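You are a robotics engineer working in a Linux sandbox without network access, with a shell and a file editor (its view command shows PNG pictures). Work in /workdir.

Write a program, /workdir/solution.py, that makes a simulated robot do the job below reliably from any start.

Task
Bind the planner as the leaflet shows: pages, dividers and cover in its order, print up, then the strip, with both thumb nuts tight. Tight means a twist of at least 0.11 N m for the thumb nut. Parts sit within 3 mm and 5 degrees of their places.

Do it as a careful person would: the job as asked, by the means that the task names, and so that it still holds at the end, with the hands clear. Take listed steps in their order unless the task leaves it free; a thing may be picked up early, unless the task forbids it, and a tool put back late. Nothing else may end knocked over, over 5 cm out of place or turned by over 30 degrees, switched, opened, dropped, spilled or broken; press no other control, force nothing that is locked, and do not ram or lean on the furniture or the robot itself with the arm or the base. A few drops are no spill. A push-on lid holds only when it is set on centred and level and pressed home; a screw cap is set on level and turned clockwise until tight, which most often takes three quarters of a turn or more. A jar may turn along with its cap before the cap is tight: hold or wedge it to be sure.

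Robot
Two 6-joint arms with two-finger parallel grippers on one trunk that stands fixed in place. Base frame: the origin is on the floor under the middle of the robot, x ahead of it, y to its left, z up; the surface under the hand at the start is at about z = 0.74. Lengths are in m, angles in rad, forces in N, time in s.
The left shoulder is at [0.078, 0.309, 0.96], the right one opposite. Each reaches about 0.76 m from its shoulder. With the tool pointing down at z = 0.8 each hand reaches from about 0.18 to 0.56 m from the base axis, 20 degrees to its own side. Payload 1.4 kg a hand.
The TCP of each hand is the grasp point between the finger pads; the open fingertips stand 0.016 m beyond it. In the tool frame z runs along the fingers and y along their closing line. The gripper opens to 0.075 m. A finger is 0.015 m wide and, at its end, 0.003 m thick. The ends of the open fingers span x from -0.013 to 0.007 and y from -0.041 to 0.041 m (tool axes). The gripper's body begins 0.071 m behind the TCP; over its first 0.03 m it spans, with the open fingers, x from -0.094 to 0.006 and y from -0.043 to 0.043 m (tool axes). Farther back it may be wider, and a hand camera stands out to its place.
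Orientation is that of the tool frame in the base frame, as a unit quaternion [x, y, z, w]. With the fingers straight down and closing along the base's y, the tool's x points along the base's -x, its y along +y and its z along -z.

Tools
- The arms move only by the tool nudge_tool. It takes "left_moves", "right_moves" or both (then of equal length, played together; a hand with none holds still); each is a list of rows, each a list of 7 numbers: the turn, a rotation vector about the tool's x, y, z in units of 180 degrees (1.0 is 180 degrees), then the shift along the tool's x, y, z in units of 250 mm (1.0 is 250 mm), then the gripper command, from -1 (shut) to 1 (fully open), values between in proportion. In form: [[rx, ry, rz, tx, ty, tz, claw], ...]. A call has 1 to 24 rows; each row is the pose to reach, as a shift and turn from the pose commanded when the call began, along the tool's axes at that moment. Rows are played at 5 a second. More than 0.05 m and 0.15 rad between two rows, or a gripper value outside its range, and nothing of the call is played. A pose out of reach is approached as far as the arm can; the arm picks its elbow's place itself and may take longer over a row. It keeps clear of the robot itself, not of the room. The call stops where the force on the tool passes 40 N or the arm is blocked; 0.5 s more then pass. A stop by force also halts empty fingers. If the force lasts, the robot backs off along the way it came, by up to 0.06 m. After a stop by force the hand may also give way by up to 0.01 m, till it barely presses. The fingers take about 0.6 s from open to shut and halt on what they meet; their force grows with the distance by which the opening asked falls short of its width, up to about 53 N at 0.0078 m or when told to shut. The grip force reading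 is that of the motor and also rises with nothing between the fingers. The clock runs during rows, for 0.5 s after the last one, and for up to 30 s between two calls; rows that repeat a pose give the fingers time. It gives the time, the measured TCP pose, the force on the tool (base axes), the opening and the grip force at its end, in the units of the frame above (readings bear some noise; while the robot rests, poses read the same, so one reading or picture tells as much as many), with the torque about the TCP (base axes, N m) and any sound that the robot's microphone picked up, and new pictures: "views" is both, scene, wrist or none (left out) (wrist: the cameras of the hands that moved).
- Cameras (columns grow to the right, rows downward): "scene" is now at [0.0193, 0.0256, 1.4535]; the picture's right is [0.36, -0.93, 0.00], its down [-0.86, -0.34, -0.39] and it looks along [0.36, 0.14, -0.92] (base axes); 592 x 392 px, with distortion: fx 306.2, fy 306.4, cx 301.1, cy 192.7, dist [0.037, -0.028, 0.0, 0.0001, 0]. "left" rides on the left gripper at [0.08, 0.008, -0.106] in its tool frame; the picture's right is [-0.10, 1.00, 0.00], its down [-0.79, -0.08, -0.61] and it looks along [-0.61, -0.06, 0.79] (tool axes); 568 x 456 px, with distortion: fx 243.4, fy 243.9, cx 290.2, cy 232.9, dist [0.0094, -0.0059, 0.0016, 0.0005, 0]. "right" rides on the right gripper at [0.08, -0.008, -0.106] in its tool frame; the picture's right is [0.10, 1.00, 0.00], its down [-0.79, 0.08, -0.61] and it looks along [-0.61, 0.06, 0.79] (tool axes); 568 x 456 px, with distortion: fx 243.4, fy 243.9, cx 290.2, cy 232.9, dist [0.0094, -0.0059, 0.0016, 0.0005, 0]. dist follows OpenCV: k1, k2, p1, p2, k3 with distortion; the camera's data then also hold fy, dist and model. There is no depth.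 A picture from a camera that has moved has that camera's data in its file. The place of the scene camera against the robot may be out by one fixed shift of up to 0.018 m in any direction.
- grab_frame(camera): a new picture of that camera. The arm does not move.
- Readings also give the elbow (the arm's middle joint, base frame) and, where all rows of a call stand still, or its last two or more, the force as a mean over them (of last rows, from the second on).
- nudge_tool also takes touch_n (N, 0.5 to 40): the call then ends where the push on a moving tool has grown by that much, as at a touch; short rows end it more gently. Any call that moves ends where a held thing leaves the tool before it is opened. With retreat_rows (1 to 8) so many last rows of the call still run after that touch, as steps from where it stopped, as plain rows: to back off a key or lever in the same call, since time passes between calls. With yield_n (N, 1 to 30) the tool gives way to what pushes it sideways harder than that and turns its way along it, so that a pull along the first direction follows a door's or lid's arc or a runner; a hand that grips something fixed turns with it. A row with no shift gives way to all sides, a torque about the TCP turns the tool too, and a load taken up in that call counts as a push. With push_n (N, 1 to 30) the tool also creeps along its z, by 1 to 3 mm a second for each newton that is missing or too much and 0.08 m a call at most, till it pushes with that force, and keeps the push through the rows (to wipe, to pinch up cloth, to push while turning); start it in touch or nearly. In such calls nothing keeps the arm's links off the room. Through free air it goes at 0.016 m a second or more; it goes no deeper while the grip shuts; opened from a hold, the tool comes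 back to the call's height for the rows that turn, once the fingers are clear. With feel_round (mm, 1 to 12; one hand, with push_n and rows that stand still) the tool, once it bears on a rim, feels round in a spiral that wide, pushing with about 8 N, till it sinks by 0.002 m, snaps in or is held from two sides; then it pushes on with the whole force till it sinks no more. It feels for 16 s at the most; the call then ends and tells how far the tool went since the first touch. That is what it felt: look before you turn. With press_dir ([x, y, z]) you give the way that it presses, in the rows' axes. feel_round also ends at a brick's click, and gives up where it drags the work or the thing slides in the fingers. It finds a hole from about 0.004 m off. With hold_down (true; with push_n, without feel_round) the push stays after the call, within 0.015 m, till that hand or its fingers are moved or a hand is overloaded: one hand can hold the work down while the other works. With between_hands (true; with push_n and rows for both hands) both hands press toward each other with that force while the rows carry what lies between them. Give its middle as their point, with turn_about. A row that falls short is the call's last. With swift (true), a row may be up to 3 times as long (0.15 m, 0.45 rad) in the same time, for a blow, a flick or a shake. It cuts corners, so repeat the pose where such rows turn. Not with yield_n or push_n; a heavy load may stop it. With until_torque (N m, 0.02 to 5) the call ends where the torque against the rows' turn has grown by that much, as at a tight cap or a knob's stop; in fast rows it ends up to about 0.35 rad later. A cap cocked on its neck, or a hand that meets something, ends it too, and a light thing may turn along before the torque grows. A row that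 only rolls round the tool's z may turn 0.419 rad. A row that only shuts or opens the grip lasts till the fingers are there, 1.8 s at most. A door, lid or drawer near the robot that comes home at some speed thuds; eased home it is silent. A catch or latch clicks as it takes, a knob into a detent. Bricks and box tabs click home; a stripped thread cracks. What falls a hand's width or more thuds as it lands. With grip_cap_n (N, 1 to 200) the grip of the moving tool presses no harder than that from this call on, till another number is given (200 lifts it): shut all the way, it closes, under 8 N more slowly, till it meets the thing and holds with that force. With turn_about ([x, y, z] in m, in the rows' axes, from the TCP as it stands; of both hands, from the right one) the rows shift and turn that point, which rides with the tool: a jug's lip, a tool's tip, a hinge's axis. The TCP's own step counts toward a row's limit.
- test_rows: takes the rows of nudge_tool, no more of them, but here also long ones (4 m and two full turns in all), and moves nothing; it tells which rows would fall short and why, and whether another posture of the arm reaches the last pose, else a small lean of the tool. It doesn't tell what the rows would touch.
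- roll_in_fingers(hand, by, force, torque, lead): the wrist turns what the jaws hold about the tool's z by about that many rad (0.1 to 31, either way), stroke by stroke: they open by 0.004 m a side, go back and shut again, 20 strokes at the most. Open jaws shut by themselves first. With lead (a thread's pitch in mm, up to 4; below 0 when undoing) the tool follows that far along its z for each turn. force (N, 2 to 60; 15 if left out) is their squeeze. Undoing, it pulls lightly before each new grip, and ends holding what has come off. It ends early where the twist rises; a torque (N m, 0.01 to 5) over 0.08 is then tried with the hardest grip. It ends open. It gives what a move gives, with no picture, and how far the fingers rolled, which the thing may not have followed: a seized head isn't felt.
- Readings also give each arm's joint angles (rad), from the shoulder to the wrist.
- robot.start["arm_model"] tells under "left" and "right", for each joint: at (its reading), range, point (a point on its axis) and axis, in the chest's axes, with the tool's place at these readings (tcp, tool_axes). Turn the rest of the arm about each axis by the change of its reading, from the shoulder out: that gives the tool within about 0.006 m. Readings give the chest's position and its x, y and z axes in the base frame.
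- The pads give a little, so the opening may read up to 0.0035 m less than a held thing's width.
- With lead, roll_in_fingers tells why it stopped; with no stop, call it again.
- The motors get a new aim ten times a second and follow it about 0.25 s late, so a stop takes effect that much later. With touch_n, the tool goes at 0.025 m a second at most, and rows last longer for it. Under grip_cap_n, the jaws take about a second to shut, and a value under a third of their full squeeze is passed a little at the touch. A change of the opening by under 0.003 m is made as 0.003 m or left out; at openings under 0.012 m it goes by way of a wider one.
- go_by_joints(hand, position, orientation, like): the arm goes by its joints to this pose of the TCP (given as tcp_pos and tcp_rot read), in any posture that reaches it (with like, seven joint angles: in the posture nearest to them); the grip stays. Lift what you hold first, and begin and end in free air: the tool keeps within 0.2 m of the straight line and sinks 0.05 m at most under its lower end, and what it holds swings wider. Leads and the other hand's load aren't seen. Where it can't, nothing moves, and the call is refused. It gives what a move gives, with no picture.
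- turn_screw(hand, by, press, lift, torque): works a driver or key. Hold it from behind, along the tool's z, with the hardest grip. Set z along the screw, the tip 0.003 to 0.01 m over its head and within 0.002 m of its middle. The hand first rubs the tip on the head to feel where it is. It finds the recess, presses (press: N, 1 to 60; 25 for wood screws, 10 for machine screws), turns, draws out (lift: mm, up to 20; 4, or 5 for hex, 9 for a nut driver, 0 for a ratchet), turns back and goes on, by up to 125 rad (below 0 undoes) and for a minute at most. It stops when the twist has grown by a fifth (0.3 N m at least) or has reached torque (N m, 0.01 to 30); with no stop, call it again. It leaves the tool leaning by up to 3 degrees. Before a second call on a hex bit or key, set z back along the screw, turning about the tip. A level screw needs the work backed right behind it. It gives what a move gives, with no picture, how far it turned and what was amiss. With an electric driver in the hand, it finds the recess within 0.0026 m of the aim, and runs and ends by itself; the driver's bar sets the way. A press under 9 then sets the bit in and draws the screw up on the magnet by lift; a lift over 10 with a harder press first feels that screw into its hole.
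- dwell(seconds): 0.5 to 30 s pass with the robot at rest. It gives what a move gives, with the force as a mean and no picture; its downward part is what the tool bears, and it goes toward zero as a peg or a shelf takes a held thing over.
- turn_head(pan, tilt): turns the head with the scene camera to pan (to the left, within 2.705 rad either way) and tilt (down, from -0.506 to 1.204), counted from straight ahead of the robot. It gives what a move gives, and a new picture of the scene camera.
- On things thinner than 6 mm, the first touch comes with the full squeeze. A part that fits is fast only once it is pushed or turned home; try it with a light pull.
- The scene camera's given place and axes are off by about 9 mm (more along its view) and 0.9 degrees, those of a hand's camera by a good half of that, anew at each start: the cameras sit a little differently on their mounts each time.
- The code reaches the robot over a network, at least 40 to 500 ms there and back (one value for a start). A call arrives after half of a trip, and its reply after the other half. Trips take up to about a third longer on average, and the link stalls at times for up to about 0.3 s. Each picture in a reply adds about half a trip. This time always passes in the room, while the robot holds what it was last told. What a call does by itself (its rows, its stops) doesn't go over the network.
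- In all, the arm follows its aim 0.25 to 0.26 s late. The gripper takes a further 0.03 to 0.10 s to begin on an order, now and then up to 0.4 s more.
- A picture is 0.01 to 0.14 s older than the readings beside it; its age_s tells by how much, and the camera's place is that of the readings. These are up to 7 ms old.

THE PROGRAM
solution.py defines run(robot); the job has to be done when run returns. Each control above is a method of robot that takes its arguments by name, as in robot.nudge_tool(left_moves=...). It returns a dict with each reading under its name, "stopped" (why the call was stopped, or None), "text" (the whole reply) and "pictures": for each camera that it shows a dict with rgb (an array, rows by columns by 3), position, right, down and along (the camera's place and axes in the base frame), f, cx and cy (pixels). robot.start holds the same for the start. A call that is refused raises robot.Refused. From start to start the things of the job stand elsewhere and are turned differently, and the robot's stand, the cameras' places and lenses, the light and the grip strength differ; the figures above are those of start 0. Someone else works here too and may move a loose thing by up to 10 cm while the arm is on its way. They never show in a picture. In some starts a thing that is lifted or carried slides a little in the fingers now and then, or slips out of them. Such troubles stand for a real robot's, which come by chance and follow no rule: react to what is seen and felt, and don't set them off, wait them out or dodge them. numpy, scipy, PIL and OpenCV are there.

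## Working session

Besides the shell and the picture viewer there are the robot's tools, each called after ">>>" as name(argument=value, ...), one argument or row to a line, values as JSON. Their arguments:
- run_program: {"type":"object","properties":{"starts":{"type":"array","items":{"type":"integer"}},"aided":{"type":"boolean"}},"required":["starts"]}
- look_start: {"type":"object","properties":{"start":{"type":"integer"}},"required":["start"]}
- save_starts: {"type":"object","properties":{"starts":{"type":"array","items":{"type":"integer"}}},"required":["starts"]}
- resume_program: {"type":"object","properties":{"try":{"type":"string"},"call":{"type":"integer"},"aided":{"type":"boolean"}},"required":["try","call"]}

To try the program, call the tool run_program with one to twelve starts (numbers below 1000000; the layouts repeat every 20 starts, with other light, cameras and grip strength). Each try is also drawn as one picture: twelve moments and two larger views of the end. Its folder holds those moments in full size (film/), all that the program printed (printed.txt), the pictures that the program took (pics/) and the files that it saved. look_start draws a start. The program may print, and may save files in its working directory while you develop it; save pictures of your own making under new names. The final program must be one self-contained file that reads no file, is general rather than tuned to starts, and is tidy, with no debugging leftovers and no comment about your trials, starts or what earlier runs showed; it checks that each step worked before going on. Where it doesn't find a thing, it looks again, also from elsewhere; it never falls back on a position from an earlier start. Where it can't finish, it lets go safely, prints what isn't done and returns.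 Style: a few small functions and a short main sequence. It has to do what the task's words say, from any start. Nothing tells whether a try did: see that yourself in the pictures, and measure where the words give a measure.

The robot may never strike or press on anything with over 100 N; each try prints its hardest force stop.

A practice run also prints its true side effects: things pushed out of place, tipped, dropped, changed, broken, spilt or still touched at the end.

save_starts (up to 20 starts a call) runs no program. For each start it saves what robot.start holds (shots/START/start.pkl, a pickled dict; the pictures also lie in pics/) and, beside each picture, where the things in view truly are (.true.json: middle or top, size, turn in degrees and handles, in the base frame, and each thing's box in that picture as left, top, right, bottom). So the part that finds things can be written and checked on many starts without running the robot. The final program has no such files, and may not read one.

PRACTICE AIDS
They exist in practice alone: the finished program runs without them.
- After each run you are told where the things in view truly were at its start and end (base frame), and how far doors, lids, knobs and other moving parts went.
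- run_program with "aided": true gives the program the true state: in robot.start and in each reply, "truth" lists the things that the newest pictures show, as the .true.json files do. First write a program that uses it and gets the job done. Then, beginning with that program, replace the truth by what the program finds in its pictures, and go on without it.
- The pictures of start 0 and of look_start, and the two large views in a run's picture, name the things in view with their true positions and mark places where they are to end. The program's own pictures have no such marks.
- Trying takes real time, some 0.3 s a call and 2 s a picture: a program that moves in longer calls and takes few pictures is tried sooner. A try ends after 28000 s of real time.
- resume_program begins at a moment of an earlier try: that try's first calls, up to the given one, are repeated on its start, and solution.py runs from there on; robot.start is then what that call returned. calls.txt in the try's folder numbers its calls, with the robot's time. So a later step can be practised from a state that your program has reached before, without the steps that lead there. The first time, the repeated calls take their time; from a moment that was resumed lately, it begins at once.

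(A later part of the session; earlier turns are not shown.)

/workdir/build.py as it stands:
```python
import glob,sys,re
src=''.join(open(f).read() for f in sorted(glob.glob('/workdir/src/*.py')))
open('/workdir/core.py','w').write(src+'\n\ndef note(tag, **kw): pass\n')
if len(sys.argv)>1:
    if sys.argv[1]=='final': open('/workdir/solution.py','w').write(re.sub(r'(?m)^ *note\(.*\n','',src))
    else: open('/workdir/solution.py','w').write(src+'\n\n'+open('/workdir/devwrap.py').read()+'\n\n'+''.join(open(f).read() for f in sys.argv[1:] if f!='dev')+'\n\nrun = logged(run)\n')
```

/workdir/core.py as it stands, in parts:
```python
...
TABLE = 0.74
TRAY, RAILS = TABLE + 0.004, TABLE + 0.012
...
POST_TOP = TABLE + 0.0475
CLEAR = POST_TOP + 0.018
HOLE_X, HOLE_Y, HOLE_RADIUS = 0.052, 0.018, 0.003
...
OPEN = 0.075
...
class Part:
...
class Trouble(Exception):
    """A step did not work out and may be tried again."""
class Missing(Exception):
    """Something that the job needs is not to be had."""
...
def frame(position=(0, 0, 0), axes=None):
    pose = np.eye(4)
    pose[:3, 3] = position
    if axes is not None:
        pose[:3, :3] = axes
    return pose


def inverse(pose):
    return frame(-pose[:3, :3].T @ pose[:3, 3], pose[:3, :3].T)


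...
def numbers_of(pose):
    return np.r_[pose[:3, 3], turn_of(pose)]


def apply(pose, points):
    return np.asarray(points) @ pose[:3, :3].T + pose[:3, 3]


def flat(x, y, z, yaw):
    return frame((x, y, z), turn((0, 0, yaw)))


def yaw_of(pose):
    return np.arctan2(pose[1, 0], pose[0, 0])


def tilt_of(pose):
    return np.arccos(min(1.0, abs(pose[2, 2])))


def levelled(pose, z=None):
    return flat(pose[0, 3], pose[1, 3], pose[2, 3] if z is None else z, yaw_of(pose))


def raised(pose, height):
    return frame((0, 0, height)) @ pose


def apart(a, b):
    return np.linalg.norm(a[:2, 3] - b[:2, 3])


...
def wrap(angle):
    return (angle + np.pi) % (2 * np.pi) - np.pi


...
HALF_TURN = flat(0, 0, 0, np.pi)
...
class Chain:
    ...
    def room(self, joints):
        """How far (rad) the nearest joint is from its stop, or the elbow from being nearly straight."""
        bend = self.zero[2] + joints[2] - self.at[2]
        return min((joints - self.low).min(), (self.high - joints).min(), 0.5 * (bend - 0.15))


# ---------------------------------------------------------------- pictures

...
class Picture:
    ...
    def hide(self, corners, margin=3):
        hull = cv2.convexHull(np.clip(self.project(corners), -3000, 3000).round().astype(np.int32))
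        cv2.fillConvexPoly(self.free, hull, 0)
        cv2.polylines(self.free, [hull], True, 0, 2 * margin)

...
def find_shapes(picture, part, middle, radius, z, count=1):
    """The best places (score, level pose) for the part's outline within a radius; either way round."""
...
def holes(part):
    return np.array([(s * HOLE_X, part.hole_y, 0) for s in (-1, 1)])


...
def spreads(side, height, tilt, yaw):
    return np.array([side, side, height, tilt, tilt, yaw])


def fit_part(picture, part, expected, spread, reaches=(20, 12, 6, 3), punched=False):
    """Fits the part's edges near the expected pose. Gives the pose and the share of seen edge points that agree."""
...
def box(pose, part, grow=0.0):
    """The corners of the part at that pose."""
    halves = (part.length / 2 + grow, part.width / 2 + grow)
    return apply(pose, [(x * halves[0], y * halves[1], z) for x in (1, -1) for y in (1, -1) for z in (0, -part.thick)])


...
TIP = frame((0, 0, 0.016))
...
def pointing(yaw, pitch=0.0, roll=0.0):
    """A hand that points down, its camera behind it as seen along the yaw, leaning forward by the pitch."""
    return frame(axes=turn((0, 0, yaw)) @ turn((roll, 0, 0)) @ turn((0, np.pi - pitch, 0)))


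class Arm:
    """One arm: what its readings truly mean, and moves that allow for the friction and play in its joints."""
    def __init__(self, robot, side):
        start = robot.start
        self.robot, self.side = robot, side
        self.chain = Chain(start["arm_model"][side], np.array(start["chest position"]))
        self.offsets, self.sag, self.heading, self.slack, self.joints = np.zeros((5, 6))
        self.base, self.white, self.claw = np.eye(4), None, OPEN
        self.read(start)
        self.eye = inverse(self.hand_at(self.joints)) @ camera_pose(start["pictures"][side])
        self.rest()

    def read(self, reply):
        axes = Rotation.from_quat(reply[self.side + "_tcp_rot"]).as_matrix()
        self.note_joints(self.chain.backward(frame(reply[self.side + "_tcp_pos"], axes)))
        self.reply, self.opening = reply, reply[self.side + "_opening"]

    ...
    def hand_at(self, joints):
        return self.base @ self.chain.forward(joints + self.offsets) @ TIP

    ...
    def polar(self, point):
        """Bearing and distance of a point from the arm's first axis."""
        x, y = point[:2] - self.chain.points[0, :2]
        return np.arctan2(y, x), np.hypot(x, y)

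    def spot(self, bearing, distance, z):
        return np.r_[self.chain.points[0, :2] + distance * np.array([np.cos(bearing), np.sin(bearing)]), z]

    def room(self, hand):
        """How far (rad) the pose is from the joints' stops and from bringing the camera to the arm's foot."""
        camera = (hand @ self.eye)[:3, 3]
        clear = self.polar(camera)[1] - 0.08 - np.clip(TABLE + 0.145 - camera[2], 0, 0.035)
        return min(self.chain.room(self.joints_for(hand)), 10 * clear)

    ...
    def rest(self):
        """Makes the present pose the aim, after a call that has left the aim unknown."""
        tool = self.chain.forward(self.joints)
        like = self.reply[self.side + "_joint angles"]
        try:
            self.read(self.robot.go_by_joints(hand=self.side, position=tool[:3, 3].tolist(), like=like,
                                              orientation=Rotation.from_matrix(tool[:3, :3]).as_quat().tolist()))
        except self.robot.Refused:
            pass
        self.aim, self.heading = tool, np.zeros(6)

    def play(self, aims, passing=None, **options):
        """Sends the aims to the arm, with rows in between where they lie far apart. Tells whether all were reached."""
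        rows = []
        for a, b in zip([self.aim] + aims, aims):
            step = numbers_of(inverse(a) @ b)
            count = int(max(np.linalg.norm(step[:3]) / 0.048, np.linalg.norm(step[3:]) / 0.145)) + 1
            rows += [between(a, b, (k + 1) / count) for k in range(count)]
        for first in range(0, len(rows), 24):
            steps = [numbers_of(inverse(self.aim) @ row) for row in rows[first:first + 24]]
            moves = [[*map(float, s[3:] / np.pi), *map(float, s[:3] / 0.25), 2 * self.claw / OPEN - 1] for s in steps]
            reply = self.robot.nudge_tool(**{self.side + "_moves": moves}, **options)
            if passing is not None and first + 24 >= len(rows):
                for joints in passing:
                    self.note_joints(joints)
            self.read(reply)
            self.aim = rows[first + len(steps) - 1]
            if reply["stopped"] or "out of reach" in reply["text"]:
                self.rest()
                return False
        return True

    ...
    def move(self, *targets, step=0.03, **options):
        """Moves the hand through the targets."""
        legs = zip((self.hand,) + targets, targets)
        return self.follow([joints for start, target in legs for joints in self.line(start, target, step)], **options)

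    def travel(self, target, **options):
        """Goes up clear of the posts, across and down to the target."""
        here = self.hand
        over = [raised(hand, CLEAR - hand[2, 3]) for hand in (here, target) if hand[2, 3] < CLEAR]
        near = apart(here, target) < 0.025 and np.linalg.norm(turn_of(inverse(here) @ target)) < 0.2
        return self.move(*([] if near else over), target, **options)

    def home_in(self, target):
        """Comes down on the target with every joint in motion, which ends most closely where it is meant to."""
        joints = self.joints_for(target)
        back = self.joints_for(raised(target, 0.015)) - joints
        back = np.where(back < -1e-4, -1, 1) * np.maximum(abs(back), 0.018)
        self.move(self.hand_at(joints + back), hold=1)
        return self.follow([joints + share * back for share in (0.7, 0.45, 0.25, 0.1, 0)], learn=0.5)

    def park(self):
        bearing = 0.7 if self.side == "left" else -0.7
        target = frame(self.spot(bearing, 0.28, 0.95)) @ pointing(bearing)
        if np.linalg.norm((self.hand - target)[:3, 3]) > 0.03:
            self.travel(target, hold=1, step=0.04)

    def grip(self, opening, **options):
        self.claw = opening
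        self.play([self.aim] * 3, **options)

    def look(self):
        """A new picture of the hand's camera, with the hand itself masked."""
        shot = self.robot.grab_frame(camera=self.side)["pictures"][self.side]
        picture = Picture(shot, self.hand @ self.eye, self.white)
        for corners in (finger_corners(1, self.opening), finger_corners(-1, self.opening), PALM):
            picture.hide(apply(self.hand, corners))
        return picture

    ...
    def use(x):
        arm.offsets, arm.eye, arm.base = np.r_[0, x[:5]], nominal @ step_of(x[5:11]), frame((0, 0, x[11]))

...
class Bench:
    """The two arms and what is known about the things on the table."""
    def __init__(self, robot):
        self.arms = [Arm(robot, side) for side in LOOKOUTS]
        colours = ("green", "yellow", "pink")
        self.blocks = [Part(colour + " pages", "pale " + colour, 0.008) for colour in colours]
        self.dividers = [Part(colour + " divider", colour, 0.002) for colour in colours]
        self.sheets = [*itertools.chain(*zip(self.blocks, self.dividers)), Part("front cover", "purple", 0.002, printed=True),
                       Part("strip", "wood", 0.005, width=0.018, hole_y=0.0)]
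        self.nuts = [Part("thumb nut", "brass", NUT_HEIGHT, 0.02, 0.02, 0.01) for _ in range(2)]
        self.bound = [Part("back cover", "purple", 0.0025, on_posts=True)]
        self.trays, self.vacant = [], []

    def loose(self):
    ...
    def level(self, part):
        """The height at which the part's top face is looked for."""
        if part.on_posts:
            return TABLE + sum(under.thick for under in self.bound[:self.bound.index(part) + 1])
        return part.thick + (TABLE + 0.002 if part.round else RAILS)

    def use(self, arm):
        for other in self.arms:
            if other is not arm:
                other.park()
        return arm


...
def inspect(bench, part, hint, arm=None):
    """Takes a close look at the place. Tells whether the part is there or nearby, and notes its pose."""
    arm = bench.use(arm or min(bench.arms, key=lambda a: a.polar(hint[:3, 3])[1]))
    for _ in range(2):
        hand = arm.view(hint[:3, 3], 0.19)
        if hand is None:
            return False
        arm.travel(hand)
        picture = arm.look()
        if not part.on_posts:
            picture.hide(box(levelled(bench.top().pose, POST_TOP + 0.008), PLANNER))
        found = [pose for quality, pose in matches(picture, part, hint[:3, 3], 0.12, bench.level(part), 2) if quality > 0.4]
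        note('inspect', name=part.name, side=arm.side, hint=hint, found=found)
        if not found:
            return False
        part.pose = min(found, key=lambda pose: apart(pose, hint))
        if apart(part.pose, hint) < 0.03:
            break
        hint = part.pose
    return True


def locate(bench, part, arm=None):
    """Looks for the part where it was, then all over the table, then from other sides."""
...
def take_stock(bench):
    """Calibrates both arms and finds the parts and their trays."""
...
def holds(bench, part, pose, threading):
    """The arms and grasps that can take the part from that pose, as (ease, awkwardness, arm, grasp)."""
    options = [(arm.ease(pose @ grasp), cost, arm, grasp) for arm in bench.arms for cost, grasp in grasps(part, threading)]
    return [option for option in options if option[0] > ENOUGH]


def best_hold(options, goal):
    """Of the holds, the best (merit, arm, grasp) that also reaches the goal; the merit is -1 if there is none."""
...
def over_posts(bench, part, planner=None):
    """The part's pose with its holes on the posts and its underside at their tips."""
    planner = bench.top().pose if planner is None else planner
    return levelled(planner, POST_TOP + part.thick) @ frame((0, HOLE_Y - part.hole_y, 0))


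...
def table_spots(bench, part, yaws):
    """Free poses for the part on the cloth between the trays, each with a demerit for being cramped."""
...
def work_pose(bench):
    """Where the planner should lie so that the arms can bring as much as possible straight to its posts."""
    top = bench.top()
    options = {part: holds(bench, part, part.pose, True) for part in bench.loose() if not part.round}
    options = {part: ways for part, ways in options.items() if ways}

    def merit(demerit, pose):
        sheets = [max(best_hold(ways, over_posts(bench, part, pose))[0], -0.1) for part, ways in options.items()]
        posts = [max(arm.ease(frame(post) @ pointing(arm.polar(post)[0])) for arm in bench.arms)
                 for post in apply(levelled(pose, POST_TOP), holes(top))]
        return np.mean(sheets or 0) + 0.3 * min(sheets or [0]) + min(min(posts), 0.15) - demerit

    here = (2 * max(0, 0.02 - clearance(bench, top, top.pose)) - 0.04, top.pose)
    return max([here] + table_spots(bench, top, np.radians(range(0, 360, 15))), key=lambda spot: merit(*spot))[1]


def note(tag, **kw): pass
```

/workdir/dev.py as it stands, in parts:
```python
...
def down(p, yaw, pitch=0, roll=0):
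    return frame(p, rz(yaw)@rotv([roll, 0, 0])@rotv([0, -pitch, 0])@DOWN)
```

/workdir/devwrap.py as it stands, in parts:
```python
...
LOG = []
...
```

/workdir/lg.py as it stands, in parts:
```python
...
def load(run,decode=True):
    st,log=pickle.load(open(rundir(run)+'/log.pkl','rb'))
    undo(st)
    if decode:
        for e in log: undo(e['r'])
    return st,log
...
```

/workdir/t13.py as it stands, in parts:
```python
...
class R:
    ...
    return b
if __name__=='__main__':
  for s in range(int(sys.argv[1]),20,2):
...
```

```bash
cd /workdir && python3 - <<'EOF'
p='/workdir/src/50_plan.py'; s=open(p).read()
s=s.replace('''    planner = bench.top().pose if planner is None else planner
    return levelled(planner, POST_TOP + part.thick) @ frame((0, HOLE_Y - part.hole_y, 0))
''','''    top = bench.top()
    return (top.pose if planner is None else planner) @ frame(
        (0, HOLE_Y - part.hole_y, POST_TOP - bench.level(top) + part.thick))
''')
s+='''

def stopover(bench, part, goal, threading):
    """A free pose on the way, to which one hold brings the part and from which another reaches the goal."""
    rails = [] if part.round or part.on_posts else bench.vacant
    spots = [(0, levelled(pose, RAILS + part.thick) @ flip) for pose in rails for flip in (np.eye(4), HALF_TURN)]
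    spots += [(0.1 + demerit, levelled(pose, part.pose[2, 3] if part.on_posts else TABLE + part.thick))
              for demerit, pose in table_spots(bench, part, np.radians(range(0, 360, 30)))]
    first, second = holds(bench, part, part.pose, False), holds(bench, part, goal, threading)
    best = (-0.5, None)
    for demerit, pose in sorted(spots, key=lambda spot: spot[0]):
        if 0.25 - demerit > best[0] and (merit := best_hold(first, pose)[0]) - demerit > best[0]:
            best = max(best, (min(merit, best_hold(second, pose)[0]) - demerit, pose), key=lambda spot: spot[0])
    if best[1] is None:
        raise Missing(f"the {part.name} is out of reach")
    return best[1]
'''
open(p,'w').write(s)
p='/workdir/src/40_find.py'; s=open(p).read()
s=s.replace('''        self.trays, self.vacant = [], []
''','''        self.trays, self.vacant, self.watcher = [], [], None
''')
s=s.replace('''        part.pose = min(found, key=lambda pose: apart(pose, hint))
''','''        part.pose = min(found, key=lambda pose: apart(pose, hint))
        if part.on_posts:
            bench.watcher = arm
''')
open(p,'w').write(s)
EOF
cat > src/60_handle.py <<'EOF'


# ---------------------------------------------------------------- handling

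def sight(arm, part, radius=0.0):
    """Measures the resting part afresh from where the hand is."""
    picture, pose = arm.look(), part.pose
    if radius:
        _, rough = find_shapes(picture, part, pose[:2, 3], radius, pose[2, 3])[0]
        pose = rough if abs(wrap(yaw_of(rough) - yaw_of(pose))) < np.pi / 2 else rough @ HALF_TURN
    spread = spreads(0.01, 0.0005, 0.001, 0.001) if part.round else spreads(0.01, 0.003, 0.02, 0.05)
    pose, share = fit_part(picture, part, pose, spread, reaches=(12, 6, 3), punched=not (part.on_posts or part.round))
    note('sight', name=part.name, share=share, pose=pose, was=part.pose, hand=arm.hand)
    if share < 0.55:
        raise Trouble(f"the {part.name} is no longer there")
    part.pose = flat(*pose[:3, 3], yaw_of(part.pose if part.round else pose))


def grasp_depth(part):
    """How far below the part's top face the fingertips go."""
    height = part.pose[2, 3] - TABLE
    if part.round:
        return 0.008
    if part.on_posts or height - part.thick < 0.008:
        return height + 0.0005
    return part.thick + (0.004 if part.thick < 0.004 else 0.001)


def check_hold(arm, part):
    if abs(arm.opening - part.width) > 0.0045:
        raise Trouble(f"the {part.name} is not in the hand")


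def pick_up(arm, part, grasp):
    """Takes hold of the part, looking again at each stage of the way down."""
    arm.claw = min(OPEN, part.width + (0.012 if part.round else 0.02))
    for height, radius in ((0.045, 0.03), (0.008, 0)):
        if arm.room(raised(part.pose @ grasp, height)) < 0 or not arm.travel(raised(part.pose @ grasp, height)):
            raise Trouble(f"the {part.name} could not be reached")
        sight(arm, part, radius)
    for _ in range(3):
        depth = grasp_depth(part)
        arm.move(raised(part.pose @ grasp, -depth), step=0.008, learn=0)
        sight(arm, part)
        miss = apply(inverse(part.pose), arm.hand[:3, 3]) - grasp[:3, 3] + (0, 0, depth)
        note('grasp', name=part.name, miss=miss, depth=depth)
        if (abs(miss) < (0.005, 0.004, 0.002)).all():
            break
        arm.move(raised(part.pose @ grasp, 0.008))
    arm.grip(0.0, grip_cap_n=10)
    note('gripped', name=part.name, opening=arm.opening)
    check_hold(arm, part)
    arm.load, arm.held = part, inverse(arm.hand) @ part.pose
    arm.held[1, 3] = 0


def carry(arm, pose):
    """Brings the held part to that pose."""
    reached = arm.travel(pose @ inverse(arm.held), step=0.025)
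    check_hold(arm, arm.load)
    if not reached:
        raise Trouble(f"the {arm.load.name} could not be brought there")


def measure_load(arm):
    """Measures how the part sits in the hand. Gives the picture, with the part masked."""
    part, picture = arm.load, arm.look()
    spread = spreads(0.004, 0.0003, 0.01, 0.001) if part.round else spreads(0.004, 0.004, 0.08, 0.04)
    pose, share = fit_part(picture, part, arm.hand @ arm.held, spread, reaches=(16, 10, 6, 3),
                           punched=not (part.on_posts or part.round))
    note('load', name=part.name, share=share, slip=numbers_of(inverse(arm.hand @ arm.held) @ pose))
    check_hold(arm, part)
    if share < 0.55:
        raise Trouble(f"the {part.name} has slid in the hand")
    arm.held = inverse(arm.hand) @ pose
    picture.hide(box(pose, part), 2)
    return picture


def let_go(arm):
    """Opens the hand a little and draws it straight up."""
    arm.grip(min(OPEN, arm.opening + 0.013), grip_cap_n=200)
    arm.load = None
    arm.move(raised(arm.hand, max(0.01, CLEAR - arm.hand[2, 3])), step=0.015, hold=1)


def set_down(arm, pose):
    """Lays the held part down at that pose."""
    part = arm.load
    carry(arm, raised(pose, 0.012))
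    hand = pose @ inverse(arm.held)
    arm.move(raised(hand, max(0.0005, TABLE - hand[2, 3])), step=0.005, learn=0)
    part.pose = pose
    let_go(arm)


def shift(bench, part, goal):
    """Moves the part to the goal with one hold."""
    _, arm, grasp = best_hold(holds(bench, part, part.pose, False), goal)
    if arm is None:
        raise Trouble(f"the {part.name} cannot be taken there")
    pick_up(bench.use(arm), part, grasp)
    set_down(arm, goal)
    locate(bench, part, arm)


def hold_for(bench, part, goal, threading):
    """The arm and grasp that take the part to the goal, after laying it down elsewhere first if need be."""
    for _ in range(3):
        _, arm, grasp = best_hold(holds(bench, part, part.pose, threading), goal)
        if arm is not None:
            return arm, grasp
        shift(bench, part, stopover(bench, part, goal, threading))
    raise Missing(f"the {part.name} is out of reach")


def settle_planner(bench):
    """Moves the planner to where both arms can work on it, unless it lies well."""
    top = bench.top()
    locate(bench, top)
    goal = work_pose(bench)
    note('work', pose=goal, was=top.pose)
    if goal is not top.pose:
        hold_for(bench, top, goal, False)
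        shift(bench, top, goal)


def misses_posts(bench, arm):
    """From one picture: how far each hole's lower mouth is from its post's tip, in the planner's axes."""
    picture, top, part = measure_load(arm), bench.top(), arm.load
    pose, share = fit_part(picture, top, top.pose, spreads(0.004, 0.001, 0.004, 0.02), reaches=(10, 6, 3))
    note('planner', share=share, moved=numbers_of(inverse(top.pose) @ pose))
    if share < 0.45:
        raise Trouble("the planner is no longer there")
    top.pose = levelled(pose)
    misses = apply(inverse(over_posts(bench, part)) @ arm.hand @ arm.held, holes(part)) - holes(part)
    note('misses', misses=misses)
    return misses


def thread(bench, arm):
    """Lines the held sheet's holes up with the posts, slides it down them and lets go."""
    part = arm.load

    def hand_for(height):
        return raised(over_posts(bench, part), height) @ inverse(arm.held)

    carry(arm, raised(over_posts(bench, part), 0.02))
    misses_posts(bench, arm)
    for _ in range(8):
        for tries in range(6):
            arm.home_in(hand_for(0.002))
            if np.linalg.norm(misses_posts(bench, arm)[:, :2], axis=1).max() < 0.0007 + 0.0002 * tries:
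                break
        note('descend', name=part.name, tries=tries)
        arm.move(raised(arm.hand, -0.009), step=0.005, learn=0)
        if misses_posts(bench, arm)[:, 2].max() < -0.003:
            break
        arm.move(raised(arm.hand, 0.018), step=0.008, hold=1)
    else:
        raise Trouble(f"the {part.name} would not go on the posts")
    below = -apply(inverse(arm.held), (0, 0, 0))[2] - part.thick
    seat = bench.level(bench.top()) + sum(under.thick for under in bench.bound[bench.bound.index(bench.top()) + 1:])
    arm.move(hand_for(seat - POST_TOP + max(below + 0.001, 0.002)), step=0.006, learn=0)
    part.pose = raised(over_posts(bench, part), seat - POST_TOP)
    let_go(arm)


def bind(bench, part):
    """Puts one sheet on the posts and sees that it lies flat on the others."""
    locate(bench, part)
    arm, grasp = hold_for(bench, part, over_posts(bench, part), True)
    if bench.watcher is not arm:
        locate(bench, bench.top(), arm)
    source = part.pose
    pick_up(bench.use(arm), part, grasp)
    thread(bench, arm)
    if source[2, 3] - part.thick > RAILS - 0.004 and part.hole_y:
        bench.vacant.append(source)
    part.on_posts = True
    bench.bound.append(part)
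    locate(bench, bench.top(), arm)
    note('bound', name=part.name, pose=bench.top().pose, level=bench.level(bench.top()))


def run(robot):
    bench = Bench(robot)
    take_stock(bench)
    settle_planner(bench)
    for part in bench.sheets:
        bind(bench, part)
    note('state', bench=bench)
    for arm in bench.arms:
        arm.park()
EOF
python3 - <<'EOF'
p='/workdir/src/30_arm.py'; s=open(p).read()
s=s.replace('''        self.base, self.white, self.claw = np.eye(4), None, OPEN
''','''        self.base, self.white, self.claw, self.load, self.held = np.eye(4), None, OPEN, None, None
''')
open(p,'w').write(s)
p='/workdir/devwrap.py'; s=open(p).read()
s=s.replace('''def note(tag, **kw):
    LOG.append(dict(call='note', tag=tag, kw=kw, r={}))
''','''def _state(b):
    return dict(arms=[{k: v for k, v in vars(a).items() if k not in ('robot', 'chain', 'reply', 'load')} for a in b.arms],
                parts=[vars(p) for p in b.bound[:1] + b.sheets + b.nuts], trays=[vars(t) for t in b.trays], vacant=b.vacant)
def note(tag, **kw):
    if 'bench' in kw: kw['bench'] = _state(kw['bench'])
    LOG.append(dict(call='note', tag=tag, kw=_pickle.loads(_pickle.dumps(kw)), r={}))
def restore(robot, st):
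    b = Bench(robot)
    for a, d in zip(b.arms, st['arms']):
        for k in ('offsets', 'base', 'white', 'eye', 'sag'): setattr(a, k, d[k])
    for p, d in zip(b.bound[:1] + b.sheets + b.nuts, st['parts']): vars(p).update(d)
    b.bound += [p for p in b.sheets + b.nuts if p.on_posts]
    b.trays = [Part(**t) for t in st['trays']]; b.vacant = st['vacant']
    return b
''')
open(p,'w').write(s)
EOF
cat > tr.py <<'EOF'
# trace of a run: python3 tr.py RUN [from_call [to_call]] [tags]
import sys,lg,numpy as np
from core import *
np.set_printoptions(precision=1, suppress=True, linewidth=200)
def P(p): return '(%.0f %.0f %.1f %.0fd)'%(p[0,3]*1e3,p[1,3]*1e3,(p[2,3]-.74)*1e3,np.degrees(yaw_of(p)))
def fmt(k,v):
    if k in('bench','eye','hand'): return ''
    if isinstance(v,np.ndarray): return f'{k}='+(P(v) if v.shape==(4,4) else ' '.join('%.1f'%x for x in v.ravel()*1e3))
    if isinstance(v,list): return f'{k}='+' '.join(P(x) if isinstance(x,np.ndarray) else '%.2f'%x[0] if isinstance(x,tuple) else str(x) for x in v[:4])
    if isinstance(v,(float,np.floating)): return f'{k}=%.3g'%v
    return f'{v}' if k in('name','side') else f'{k}={v}'
def trace(run,a=0,b=10**6,tags=None):
    st,log=lg.load(run,False); n=0; npic=0
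    for e in log:
        if e['call']!='note':
            n+=1; r=e['r']; npic+=len(r.get('pictures') or {})
            if a<=n<=b and (r.get('stopped') or e.get('refused') or 'out of reach' in r.get('text','') or e['call'] not in('nudge_tool','grab_frame','go_by_joints')):
                print(n,e['call'],'!!',r.get('stopped'),e.get('refused',''),r.get('text','')[:200].replace('\n',' '))
        elif a<=n<=b and (e['tag'] in tags if tags else e['tag'] not in('cal',)):
            print(f'{n}#{npic-1}',e['tag'],' '.join(fmt(k,v) for k,v in e['kw'].items()))
if __name__=='__main__':
    nums=[int(x) for x in sys.argv[2:] if x.isdigit()]; tags=[x for x in sys.argv[2:] if not x.isdigit()]
    trace(sys.argv[1],*nums,tags=tags)
EOF
python3 build.py dev && python3 -c "import solution"
```

```text
(no output)
```

>>> run_program(
  starts=[0,5],
  aided=true,
)

```text
start 0: the program ran to its end; ended at 284 s after 102 calls; force stops 0; side effects: none; picture: runs/016_start0/film.png
truly, at the start (base frame, m): planner back cover middle [0.412, 0.116, 0.764], turned 141.0 degrees; green page block middle [0.288, 0.427, 0.756], turned 11.0 degrees; green divider middle [0.276, -0.219, 0.753], turned -1.0 degrees; yellow page block middle [0.304, 0.341, 0.756], turned 11.0 degrees; yellow divider middle [0.279, -0.043, 0.753], turned -1.0 degrees; pink page block middle [0.272, 0.514, 0.756], turned 11.0 degrees; pink divider middle [0.277, -0.131, 0.753], turned -1.0 degrees; planner front cover middle [0.435, 0.455, 0.753], turned -79.0 degrees; binding strip middle [0.424, -0.183, 0.754], turned -91.0 degrees; thumb nut middle [0.454, -0.062, 0.751], turned 86.0 degrees; thumb nut middle [0.308, 0.03, 0.747], turned -9.0 degrees; brown divider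 tray middle [0.33, -0.132, 0.746], turned -91.0 degrees; grey page tray middle [0.342, 0.438, 0.746], turned -79.0 degrees
truly, at the end (base frame, m): planner back cover middle [0.273, 0.161, 0.764], turned 61.0 degrees; green page block middle [0.288, 0.427, 0.756], turned 11.0 degrees; green divider middle [0.276, -0.219, 0.753], turned -1.0 degrees; yellow page block middle [0.304, 0.341, 0.756], turned 11.0 degrees; yellow divider middle [0.279, -0.043, 0.753], turned -1.0 degrees; pink page block middle [0.272, 0.514, 0.756], turned 11.0 degrees; pink divider middle [0.277, -0.131, 0.753], turned -1.0 degrees; planner front cover middle [0.435, 0.455, 0.753], turned -79.0 degrees; binding strip middle [0.424, -0.183, 0.754], turned -91.0 degrees; thumb nut middle [0.454, -0.062, 0.751], turned 86.0 degrees; thumb nut middle [0.308, 0.03, 0.747], turned -9.0 degrees; grey page tray middle [0.342, 0.438, 0.746], turned -79.0 degrees; brown divider tray middle [0.33, -0.132, 0.746], turned -91.0 degrees
truly, parts that move: flowered notebook cover turns from 0 (shut) to 185 (open) degrees: -0 at the start, -0 to -0 on the way, -0 at the end; three-sticker case lid turns from 0 (shut) to 175 (open) degrees: -0 at the start, -0 to -0 on the way, -0 at the end; pink notebook cover turns from 0 (shut) to 185 (open) degrees: -0 at the start, -0 to -0 on the way, -0 at the end; four-sticker case catch turns from 0 (shut) to 80 (open) degrees: -0 at the start, -0 to -0 on the way, -0 at the end
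Traceback (most recent call last):
  File "solution.py", line 1142, in run
    main(_Proxy(robot))
    ~~~~^^^^^^^^^^^^^^^
  File "solution.py", line 1092, in run
    bind(bench, part)
    ~~~~^^^^^^^^^^^^^
  File "solution.py", line 1077, in bind
    pick_up(bench.use(arm), part, grasp)
    ~~~~~~~^^^^^^^^^^^^^^^^^^^^^^^^^^^^^
  File "solution.py", line 953, in pick_up
    check_hold(arm, part)
    ~~~~~~~~~~^^^^^^^^^^^
  File "solution.py", line 932, in check_hold
    raise Trouble(f"the {part.name} is not in the hand")
<run_path>.Trouble: the green pages is not in the hand

calls 102 cpu 99

start 5: the program ran to its end; ended at 714 s after 300 calls; force stops 0; side effects: pl block pink is still touched; picture: runs/016_start5/film.png
truly, at the start (base frame, m): planner back cover middle [0.554, 0.08, 0.764], turned -15.0 degrees; green page block middle [0.414, 0.396, 0.756], turned -7.0 degrees; green divider middle [0.379, -0.216, 0.753], turned -3.0 degrees; yellow page block middle [0.403, 0.309, 0.756], turned -7.0 degrees; yellow divider middle [0.388, -0.041, 0.753], turned -3.0 degrees; pink page block middle [0.425, 0.484, 0.756], turned -7.0 degrees; pink divider middle [0.383, -0.129, 0.753], turned -3.0 degrees; planner front cover middle [0.563, 0.378, 0.753], turned -97.0 degrees; binding strip middle [0.528, -0.186, 0.754], turned -93.0 degrees; thumb nut middle [0.511, -0.014, 0.751], turned 117.0 degrees; thumb nut middle [0.551, -0.032, 0.751], turned -93.0 degrees; brown divider tray middle [0.435, -0.131, 0.746], turned -93.0 degrees; grey page tray middle [0.468, 0.39, 0.746], turned -97.0 degrees
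truly, at the end (base frame, m): planner back cover middle [0.391, 0.136, 0.764], turned 60.0 degrees; green page block middle [0.391, 0.136, 0.747], turned 60.0 degrees; green divider middle [0.394, 0.141, 0.752], turned 60.0 degrees; yellow page block middle [0.391, 0.136, 0.757], turned 60.0 degrees; yellow divider middle [0.394, 0.141, 0.762], turned 60.0 degrees; pink page block middle [0.392, 0.135, 0.81], turned -120.0 degrees; pink divider middle [0.383, -0.129, 0.753], turned -3.0 degrees; planner front cover middle [0.563, 0.378, 0.753], turned -97.0 degrees; binding strip middle [0.528, -0.186, 0.754], turned -93.0 degrees; thumb nut middle [0.511, -0.014, 0.751], turned 117.0 degrees; thumb nut middle [0.551, -0.032, 0.751], turned -93.0 degrees; grey page tray middle [0.468, 0.39, 0.746], turned -97.0 degrees; brown divider tray middle [0.435, -0.131, 0.746], turned -93.0 degrees; planner leaflet middle [0.785, 0.204, 0.873], turned -85.0 degrees
truly, parts that move: four-sticker case catch turns from 0 (shut) to 80 (open) degrees: -0 at the start, -0 to -0 on the way, -0 at the end; lilac notebook cover turns from 0 (shut) to 185 (open) degrees: -0 at the start, -0 to -0 on the way, -0 at the end
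Traceback (most recent call last):
  File "solution.py", line 1142, in run
    main(_Proxy(robot))
    ~~~~^^^^^^^^^^^^^^^
  File "solution.py", line 1092, in run
    bind(bench, part)
    ~~~~^^^^^^^^^^^^^
  File "solution.py", line 1078, in bind
    thread(bench, arm)
    ~~~~~~^^^^^^^^^^^^
  File "solution.py", line 1062, in thread
    raise Trouble(f"the {part.name} would not go on the posts")
<run_path>.Trouble: the pink pages would not go on the posts

calls 300 cpu 127
```

```bash
cd /workdir && python3 tr.py 016_start0 50 | cut -c1-220; echo; python3 tr.py 016_start5 100 300 misses descend bound inspect grasp gripped | cut -c1-160 | head -90
```

```text
66#29 hints back cover found=0.86 0.67 0.80 0.42
66#29 hints green pages found=0.82
66#29 hints green divider found=0.90
66#29 hints yellow pages found=0.60 0.91
66#29 hints yellow divider found=0.90 0.87 0.85
66#29 hints pink pages found=0.90
66#29 hints pink divider found=0.90
66#29 hints front cover found=0.79 0.81 0.73
66#29 hints strip found=0.50 0.64 0.35
66#29 hints thumb nut found=0.44 0.59 0.34 0.70
69#30 inspect back cover left hint=(413 108 3.8 141d) found=(413 109 2.7 141d)
69#30 work pose=(273 153 2.7 60d) was=(413 109 2.7 141d)
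71#31 sight back cover share=0.921 pose=(412 108 2.2 141d) was=(413 109 2.7 141d) 
73#32 sight back cover share=0.957 pose=(411 109 2.3 141d) was=(412 108 2.2 141d) 
75#33 sight back cover share=0.943 pose=(412 109 2.2 141d) was=(411 109 2.3 141d) 
75#33 grasp back cover miss=1.1 0.2 -0.7 depth=0.0028
76#33 gripped back cover opening=0.0555
83#34 inspect back cover left hint=(273 153 2.7 60d) found=(272 153 2.0 60d)
85#35 inspect green pages left hint=(290 422 18.8 11d) found=(289 421 18.7 11d)
87#36 sight green pages share=0.988 pose=(288 421 19.4 11d) was=(289 421 18.7 11d) 
89#37 sight green pages share=0.977 pose=(287 422 19.3 11d) was=(288 421 19.4 11d) 
90 nudge_tool !! None  t: 266.1 left_tcp_pos: [0.2603, 0.4197, 0.7794] left_tcp_rot: [-0.078, 0.991, 0.004, 0.106] left_wrist_force: [0.7, -0.3, 1.4] left_torque: [-0.03, 0.02, 0.0] left_opening: 0.075 left_finger_force:
92#38 sight green pages share=0.983 pose=(286 422 18.9 11d) was=(287 422 19.3 11d) 
92#38 grasp green pages miss=-1.0 -0.5 12.5 depth=0.009
94 nudge_tool !! None  t: 270.7 left_tcp_pos: [0.2612, 0.42, 0.781] left_tcp_rot: [-0.074, 0.991, 0.007, 0.111] left_wrist_force: [0.4, -0.5, 1.2] left_torque: [0.0, 0.04, 0.06] left_opening: 0.075 left_finger_force: 0.0
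96#39 sight green pages share=0.983 pose=(287 422 19.1 11d) was=(286 422 18.9 11d) 
96#39 grasp green pages miss=-1.3 -0.1 13.8 depth=0.009
98 nudge_tool !! None  t: 274.9 left_tcp_pos: [0.2599, 0.4181, 0.7791] left_tcp_rot: [-0.074, 0.992, 0.004, 0.105] left_wrist_force: [0.0, 0.2, 1.0] left_torque: [-0.03, 0.03, -0.02] left_opening: 0.075 left_finger_force
100#40 sight green pages share=0.988 pose=(287 422 19.6 11d) was=(287 422 19.1 11d) 
100#40 grasp green pages miss=-2.7 -0.9 11.5 depth=0.009
102#40 gripped green pages opening=0

103#43 inspect back cover left hint=(393 125 2.6 60d) found=(391 124 2.6 61d)
105#44 inspect green pages left hint=(416 391 19.3 -7d) found=(417 388 19.9 -7d)
111#47 grasp green pages miss=-1.1 0.2 -0.3 depth=0.009
112#47 gripped green pages opening=0.0555
115#48 misses misses=-1.5 -2.7 20.8 -1.5 -1.1 20.0
118#49 misses misses=-0.8 1.1 1.7 -0.8 1.3 2.1
121#50 misses misses=-0.5 2.3 1.3 -0.5 2.1 1.1
124#51 misses misses=0.2 0.2 1.8 0.2 0.3 1.9
124#51 descend green pages tries=2
126#52 misses misses=-0.2 -0.6 -6.6 -0.2 -0.4 -6.7
131#53 inspect green pages left hint=(391 126 8.7 60d) found=(389 124 9.2 60d)
131#53 bound green pages pose=(389 124 9.2 60d) level=0.75
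134#54 inspect green divider right hint=(372 -220 13.0 -4d) found=(372 -218 14.0 -4d)
136#55 inspect green pages right hint=(389 124 9.2 60d) found=(390 138 14.3 60d)
142#58 grasp green divider miss=0.4 -0.1 -0.3 depth=0.006
143#58 gripped green divider opening=0.0551
146#59 misses misses=2.1 0.5 22.8 2.0 -0.4 25.7
149#60 misses misses=-0.1 -1.2 2.3 -0.1 -0.4 2.7
152#61 misses misses=0.1 0.2 1.7 0.1 -0.0 1.5
152#61 descend green divider tries=1
154#62 misses misses=0.3 0.2 -5.6 0.3 0.0 -5.5
159#63 inspect green divider right hint=(389 137 15.0 59d) found=(391 139 17.0 59d)
159#63 bound green divider pose=(391 139 17.0 59d) level=0.752
163#64 inspect yellow pages left hint=(404 305 21.1 -7d) found=(405 301 19.9 -7d)
165#65 inspect green divider left hint=(391 139 17.0 59d) found=(391 126 12.8 60d)
171#68 grasp yellow pages miss=-0.8 -0.8 -0.7 depth=0.009
172#68 gripped yellow pages opening=0.0555
175#69 misses misses=0.6 -2.7 20.3 0.6 -1.1 19.3
178#70 misses misses=-0.2 2.6 0.2 -0.2 2.4 0.6
181#71 misses misses=-1.0 -0.8 2.5 -1.0 -0.8 2.8
184#72 misses misses=-0.4 0.0 2.4 -0.4 0.1 2.4
184#72 descend yellow pages tries=2
186#73 misses misses=0.1 0.1 -6.3 0.1 0.9 -6.6
191#74 inspect yellow pages left hint=(391 126 20.3 60d) found=(390 124 20.1 60d)
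191#74 bound yellow pages pose=(390 124 20.1 60d) level=0.76
194#75 inspect yellow divider right hint=(381 -40 14.5 -3d) found=(381 -41 14.5 -3d)
202#78 grasp yellow divider miss=0.1 -0.6 1.7 depth=0.006
203#78 gripped yellow divider opening=0.0555
206#79 misses misses=-1.9 2.0 19.6 -1.9 1.0 19.1
209#80 misses misses=0.4 -2.2 3.2 0.4 -2.4 3.2
212#81 misses misses=0.3 -0.4 1.4 0.3 -0.3 1.3
212#81 descend yellow divider tries=1
214#82 misses misses=0.7 -0.2 -7.4 0.7 -0.2 -7.4
219#83 inspect yellow divider left hint=(391 126 22.4 60d) found=(391 125 22.0 -120d)
219#83 bound yellow divider pose=(391 125 22.0 -120d) level=0.762
221#84 inspect pink pages left hint=(429 477 20.3 -7d) found=(427 477 20.2 -7d)
227#87 grasp pink pages miss=-0.4 0.5 0.1 depth=0.009
228#87 gripped pink pages opening=0.0555
231#88 misses misses=-1.2 0.8 18.4 -1.2 0.9 19.2
234#89 misses misses=1.4 -0.6 1.2 1.4 -0.7 1.0
237#90 misses misses=0.2 -0.8 2.0 0.2 -1.0 1.5
240#91 misses misses=0.1 -0.0 1.8 0.1 -0.1 1.5
240#91 descend pink pages tries=2
242#92 misses misses=-0.3 0.4 -0.9 -0.3 0.2 0.5
246#93 misses misses=-0.3 -0.5 2.5 -0.3 -0.2 2.4
246#93 descend pink pages tries=0
248#94 misses misses=-0.3 0.1 -0.4 -0.3 0.0 0.9
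252#95 misses misses=0.9 0.1 1.7 0.9 0.3 1.6
255#96 misses misses=-0.0 0.4 2.0 -0.0 0.5 2.8
255#96 descend pink pages tries=1
257#97 misses misses=0.1 0.7 -0.7 0.1 0.6 0.5
261#98 misses misses=0.2 -1.5 1.4 0.2 -1.0 1.6
264#99 misses misses=0.3 0.0 2.2 0.3 0.0 2.4
264#99 descend pink pages tries=1
266#100 misses misses=0.4 0.1 -0.8 0.3 0.3 0.5
270#101 misses misses=-0.4 -0.2 1.7 -0.4 -0.4 2.0
270#101 descend pink pages tries=0
272#102 misses misses=-0.3 -0.1 -0.5 -0.3 -0.2 0.8
276#103 misses misses=0.7 -0.8 2.0 0.7 -0.8 2.0
279#104 misses misses=0.2 -0.2 1.2 0.2 -0.6 1.7
279#104 descend pink pages tries=1
281#105 misses misses=0.4 0.1 -0.7 0.4 0.1 0.6
285#106 misses misses=-0.6 -1.1 1.7 -0.6 -1.6 2.1
288#107 misses misses=-0.0 0.3 1.6 -0.0 0.7 1.7
288#107 descend pink pages tries=1
290#108 misses misses=0.0 0.7 -0.6 -0.0 1.0 0.6
294#109 misses misses=-0.8 -0.8 2.2 -0.8 -0.8 2.0
297#110 misses misses=-0.1 0.4 2.0 -0.1 0.3 2.1
297#110 descend pink pages tries=1
299#111 misses misses=0.0 0.7 -0.5 0.0 0.2 0.8
```

```bash
cd /workdir && cat > t14.py <<'EOF'
from core import *; import lg
from t13 import R
np.set_printoptions(precision=3, suppress=True, linewidth=180)
st,log=lg.load('016_start0',False)
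rb=R(); rb.start=st; a=Arm(rb,'left')
calls=[e for e in log if e['call']!='note']
print(calls[89]['r']['text'][-900:])
cal=[e['kw'] for e in log if e.get('tag')=='calibrated']; print(cal[0]['offsets'],cal[0]['base'][:3,3])
nom=a.eye
for n in (87,89,93):
    a.read(calls[n]['r']); H=a.hand_at(a.joints); c=(H@nom)[:3,3]; print(n,a.joints,'cam r %.3f z %.3f'%(a.polar(c)[1],c[2]),'tip',a.polar(H[:3,3]),H[2,3], 'tilt',tilt_of(H))
print(a.chain.low,a.chain.high)
EOF
python3 t14.py; ls -la --time-style=full-iso runs/016_start0 runs/016_start5 runs/015_start*/printed.txt | cut -c30-
```

```text
94]
left_tcp_rot: [-0.078, 0.991, 0.004, 0.106]
left_wrist_force: [0.7, -0.3, 1.4]
left_torque: [-0.03, 0.02, 0.0]
left_opening: 0.075
left_finger_force: 0.1
left_joint angles: [-0.532, 0.183, 0.0, 2.517, 0.246, 1.485, -0.367]
left_elbow: [0.1189, 0.335, 1.22]
left hand out of reach, approached as far as the arm can: row 3 (row 3: the arm would meet the robot's body; short by 0.006 m and 0.017 rad)
right_tcp_pos: [0.2826, -0.4913, 0.9704]
right_tcp_rot: [0.345, 0.938, 0.019, 0.028]
right_wrist_force: [1.6, -1.4, 0.4]
right_torque: [-0.04, 0.0, 0.04]
right_opening: 0.075
right_finger_force: 0.1
right_joint angles: [-0.737, 0.213, 0.0, 1.621, 1.269, 1.513, -0.033]
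right_elbow: [0.1159, -0.351, 1.218]
left joints allow a turn about the tool's z of: [1.745, -1.92]
chest position: [-0.0, -0.0, 0.96]
chest axes: [[1.0, 0.0, 0.0], [0.0, 1.0, 0.0], [0.0, 0.0, 1.0]]
head pan, tilt: [0.374, 1.169]
[ 0.    -0.002  0.02  -0.059 -0.002  0.041] [-0.007 -0.004  0.003]
87 [-0.532  0.172  2.509  0.262  1.483 -0.37 ] cam r 0.152 z 0.869 tip (np.float64(0.5314158535749967), np.float64(0.238167950936498)) 0.7672565827359169 tilt 0.21661886106142925
89 [-0.532  0.183  2.517  0.247  1.485 -0.367] cam r 0.151 z 0.866 tip (np.float64(0.5328001010794697), np.float64(0.23643109919382865)) 0.7637422874993635 tilt 0.21261029235476808
93 [-0.53   0.171  2.523  0.241  1.486 -0.372] cam r 0.151 z 0.866 tip (np.float64(0.5319801210638072), np.float64(0.23753586213223765)) 0.7653779477480301 tilt 0.22290787577356588
[-2.583 -1.536  0.035 -1.536  0.035 -2.059] [3.019 2.059 3.054 1.536 3.107 2.059]
 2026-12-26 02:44:26.828071791 +0000 runs/015_start0/printed.txt
 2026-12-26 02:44:02.480071791 +0000 runs/015_start12/printed.txt
 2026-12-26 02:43:59.464071791 +0000 runs/015_start15/printed.txt
 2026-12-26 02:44:01.620071791 +0000 runs/015_start3/printed.txt
 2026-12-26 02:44:29.188071791 +0000 runs/015_start6/printed.txt
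 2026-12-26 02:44:03.344071791 +0000 runs/015_start9/printed.txt



 4096 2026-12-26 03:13:08.088071791 +0000 .
 4096 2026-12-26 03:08:49.328071791 +0000 ..
 2207 1970-01-01 00:00:00.000000000 +0000 calls.txt
 4096 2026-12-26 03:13:08.040071791 +0000 film
45991 1970-01-01 00:00:00.000000000 +0000 film.png
15138 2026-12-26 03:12:57.392071791 +0000 log.pkl
 4096 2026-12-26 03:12:53.933156872 +0000 pics
  601 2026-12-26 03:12:57.308071791 +0000 printed.txt
52644 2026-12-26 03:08:49.217462633 +0000 solution.py



 4096 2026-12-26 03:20:15.740071791 +0000 .
 4096 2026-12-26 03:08:49.328071791 +0000 ..
 6756 1970-01-01 00:00:00.000000000 +0000 calls.txt
 4096 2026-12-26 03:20:15.412071791 +0000 film
51438 1970-01-01 00:00:00.000000000 +0000 film.png
63551 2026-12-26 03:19:48.356071791 +0000 log.pkl
12288 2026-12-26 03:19:44.294187334 +0000 pics
  481 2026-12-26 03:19:48.224071791 +0000 printed.txt
52644 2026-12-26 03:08:49.336240042 +0000 solution.py
```

```bash
cd /workdir && cat > e5.py <<'EOF'
import re
def run(robot):
    out = []
    for side in ('left', 'right'):
        arm = Arm(robot, side)
        for bearing in ((-1.0, -.5, 0, .5, 1.0) if side == 'left' else (-.5, 0, .5)):
            arm.move(frame(arm.spot(bearing, .33, .86)) @ pointing(bearing, .2)); arm.rest()
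            for z, pitch, rel in itertools.product((.735, .75, .78), (0, .14, .26, .4), (0, -.4, .4, -.9, .9)):
                if side == 'right' and (z != .75 or pitch != .26): continue
                rs = np.arange(.315, .14, -.0075)
                H = [frame(arm.spot(bearing, r, z)) @ pointing(bearing + rel, pitch) for r in rs]
                steps = [numbers_of(inverse(arm.aim) @ h @ inverse(TIP)) for h in H]
                moves = [[*map(float, s[3:] / np.pi), *map(float, s[:3] / 0.25), 1] for s in steps]
                t = robot.test_rows(**{side + '_moves': moves})['text']
                m = re.search(r'fall short: rows? (\d+)', t)
                k = int(m.group(1)) - 1 if m else None
                out.append((side, bearing, z, pitch, rel, None if k is None else rs[k], t[:260], None if k is None else H[k] @ arm.eye))
        arm.park()
    note('map', out=out)
def _unused(): pass
EOF
python3 build.py e5.py
```

```text
(no output)
```

>>> run_program(
  starts=[0],
  aided=true,
)

```text
start 0: the program ran to its end; ended at 83 s after 335 calls; force stops 0; side effects: none; picture: runs/017_start0/film.png
truly, at the start (base frame, m): planner back cover middle [0.412, 0.116, 0.764], turned 141.0 degrees; green page block middle [0.288, 0.427, 0.756], turned 11.0 degrees; green divider middle [0.276, -0.219, 0.753], turned -1.0 degrees; yellow page block middle [0.304, 0.341, 0.756], turned 11.0 degrees; yellow divider middle [0.279, -0.043, 0.753], turned -1.0 degrees; pink page block middle [0.272, 0.514, 0.756], turned 11.0 degrees; pink divider middle [0.277, -0.131, 0.753], turned -1.0 degrees; planner front cover middle [0.435, 0.455, 0.753], turned -79.0 degrees; binding strip middle [0.424, -0.183, 0.754], turned -91.0 degrees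; thumb nut middle [0.454, -0.062, 0.751], turned 86.0 degrees; thumb nut middle [0.308, 0.03, 0.747], turned -9.0 degrees; brown divider tray middle [0.33, -0.132, 0.746], turned -91.0 degrees; grey page tray middle [0.342, 0.438, 0.746], turned -79.0 degrees
truly, at the end (base frame, m): planner back cover middle [0.412, 0.116, 0.764], turned 141.0 degrees; green page block middle [0.288, 0.427, 0.756], turned 11.0 degrees; green divider middle [0.276, -0.219, 0.753], turned -1.0 degrees; yellow page block middle [0.304, 0.341, 0.756], turned 11.0 degrees; yellow divider middle [0.279, -0.043, 0.753], turned -1.0 degrees; pink page block middle [0.272, 0.514, 0.756], turned 11.0 degrees; pink divider middle [0.277, -0.131, 0.753], turned -1.0 degrees; planner front cover middle [0.435, 0.455, 0.753], turned -79.0 degrees; binding strip middle [0.424, -0.183, 0.754], turned -91.0 degrees; thumb nut middle [0.454, -0.062, 0.751], turned 86.0 degrees; thumb nut middle [0.308, 0.03, 0.747], turned -9.0 degrees; grey page tray middle [0.342, 0.438, 0.746], turned -79.0 degrees; brown divider tray middle [0.33, -0.132, 0.746], turned -91.0 degrees
calls 335 cpu 5
```

```bash
cd /workdir && cat > t15.py <<'EOF'
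from core import *; import lg
st,log=lg.load('017_start0',False)
out=[e['kw']['out'] for e in log if e.get('tag')=='map'][0]
import collections
D=collections.defaultdict(list)
for side,b,z,p,rel,r,t,C in out:
    D[side,z,p,b].append('  -    ' if r is None else '%3.0f%s%3.0f'%(r*1e3,'/' if 'body' in t else '?',1e3*np.hypot(C[0,3]-.06,abs(C[1,3])-.3)))
for k in sorted(set(k[:3] for k in D)):
    print(k[0][0],'%.3f %.2f'%k[1:],' | '.join(' '.join(D[kk]) for kk in D if kk[:3]==k))
EOF
python3 t15.py
```

```text
l 0.735 0.00 292/214 300/233 315/241 315/279 315/267 | 202/124 172/109 210/137 180/151 210/166 | 187/109 180/116 187/115 150/125 165/125 | 202/124 210/145 187/115 202/172 180/138 | 240/161 210/145 247/174 187/158 180/138
l 0.735 0.14 308/212 308/227 315/227 315/273 315/260 | 232/137 195/118 247/160 187/155 240/189 | 217/123 210/132 210/124 172/142 187/142 | 240/145 247/168 210/124 202/168 187/142 | 270/175 232/154 262/175 210/175 195/148
l 0.735 0.26 315/208 308/216 315/216 315/268 315/256 | 247/140 202/117 262/165 187/154 262/206 | 232/125 217/130 225/128 180/148 195/147 | 255/148 262/173 225/128 202/166 187/140 | 285/178 240/151 262/165 225/186 210/159
l 0.735 0.40 315/195 315/214 315/206 315/265 315/252 | 262/143 217/122 277/169 187/154 277/217 | 247/128 232/135 240/133 187/154 202/152 | 270/150 277/178 232/126 202/166 187/140 | 300/180 255/156 270/162 232/191 217/164
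l 0.750 0.00 292/214 300/233 262/189 315/279 210/166 | 150/ 71 172/109 150/ 78 180/151 142/105 | 142/ 64   -       -     150/125 150/112 | 150/ 71 142/ 81 172/100 142/119 180/138 | 172/ 94 172/109 165/ 93 187/158 180/138
l 0.750 0.14 300/205 308/227 315/227 315/273 308/253 | 217/123 187/111 232/145 187/155 217/168 | 202/108 195/118 195/109 165/136 165/123 | 217/123 232/154 187/102 187/155 187/142 | 255/160 225/147 247/160 210/175 195/148
l 0.750 0.26 315/208 308/216 315/216 315/268 315/256 | 247/140 202/117 262/165 187/154 255/200 | 232/125 217/130 225/128 180/148 195/147 | 255/148 262/173 217/121 187/154 187/140 | 285/178 240/151 262/165 225/186 210/159
l 0.750 0.40 315/195 315/214 315/206 315/265 315/252 | 262/143 217/122 277/169 187/154 277/217 | 247/128 232/135 240/133 187/154 202/152 | 270/150 277/178 232/126 187/154 187/140 | 300/180 255/156 270/162 232/191 217/164
l 0.780 0.00 292/214 300/233 262/189 315/279 210/166 | 150/ 71 172/109 142/ 71 187/158 142/105 | 142/ 64   -     142/ 71 150/125 150/112 | 150/ 71   -     172/100 142/119 180/138 | 142/ 64 157/ 95 150/ 78 187/158 180/138
l 0.780 0.14 300/205 308/227 277/190 315/273 225/175 | 165/ 70 180/104 157/ 74 187/155 157/117 | 150/ 55   -     142/ 61 157/130 157/117 | 165/ 70 150/ 78 180/ 95 157/130 187/142 | 172/ 78 172/ 98 172/ 88 210/175 195/148
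l 0.780 0.26 315/208 308/216 292/194 315/268 247/193 | 172/ 65 187/103 180/ 86 187/154 165/123 | 172/ 65 150/ 72 165/ 73 165/136 165/123 | 180/ 73 172/ 90 187/ 93 165/136 187/140 | 202/ 95 195/110 187/ 93 225/186 210/159
l 0.780 0.40 315/195 315/214 308/198 308/258 308/245 | 240/120 202/108 262/155 187/154 247/190 | 225/105 217/122 217/112 180/148 187/140 | 247/128 262/163 210/105 180/148 187/140 | 285/165 240/142 255/147 232/191 217/164
r 0.750 0.26 255/147 217/120 262/173 187/139 187/155 | 232/125 225/128 217/131 195/146 180/149 | 247/140 262/164 202/117 255/199 187/155
```

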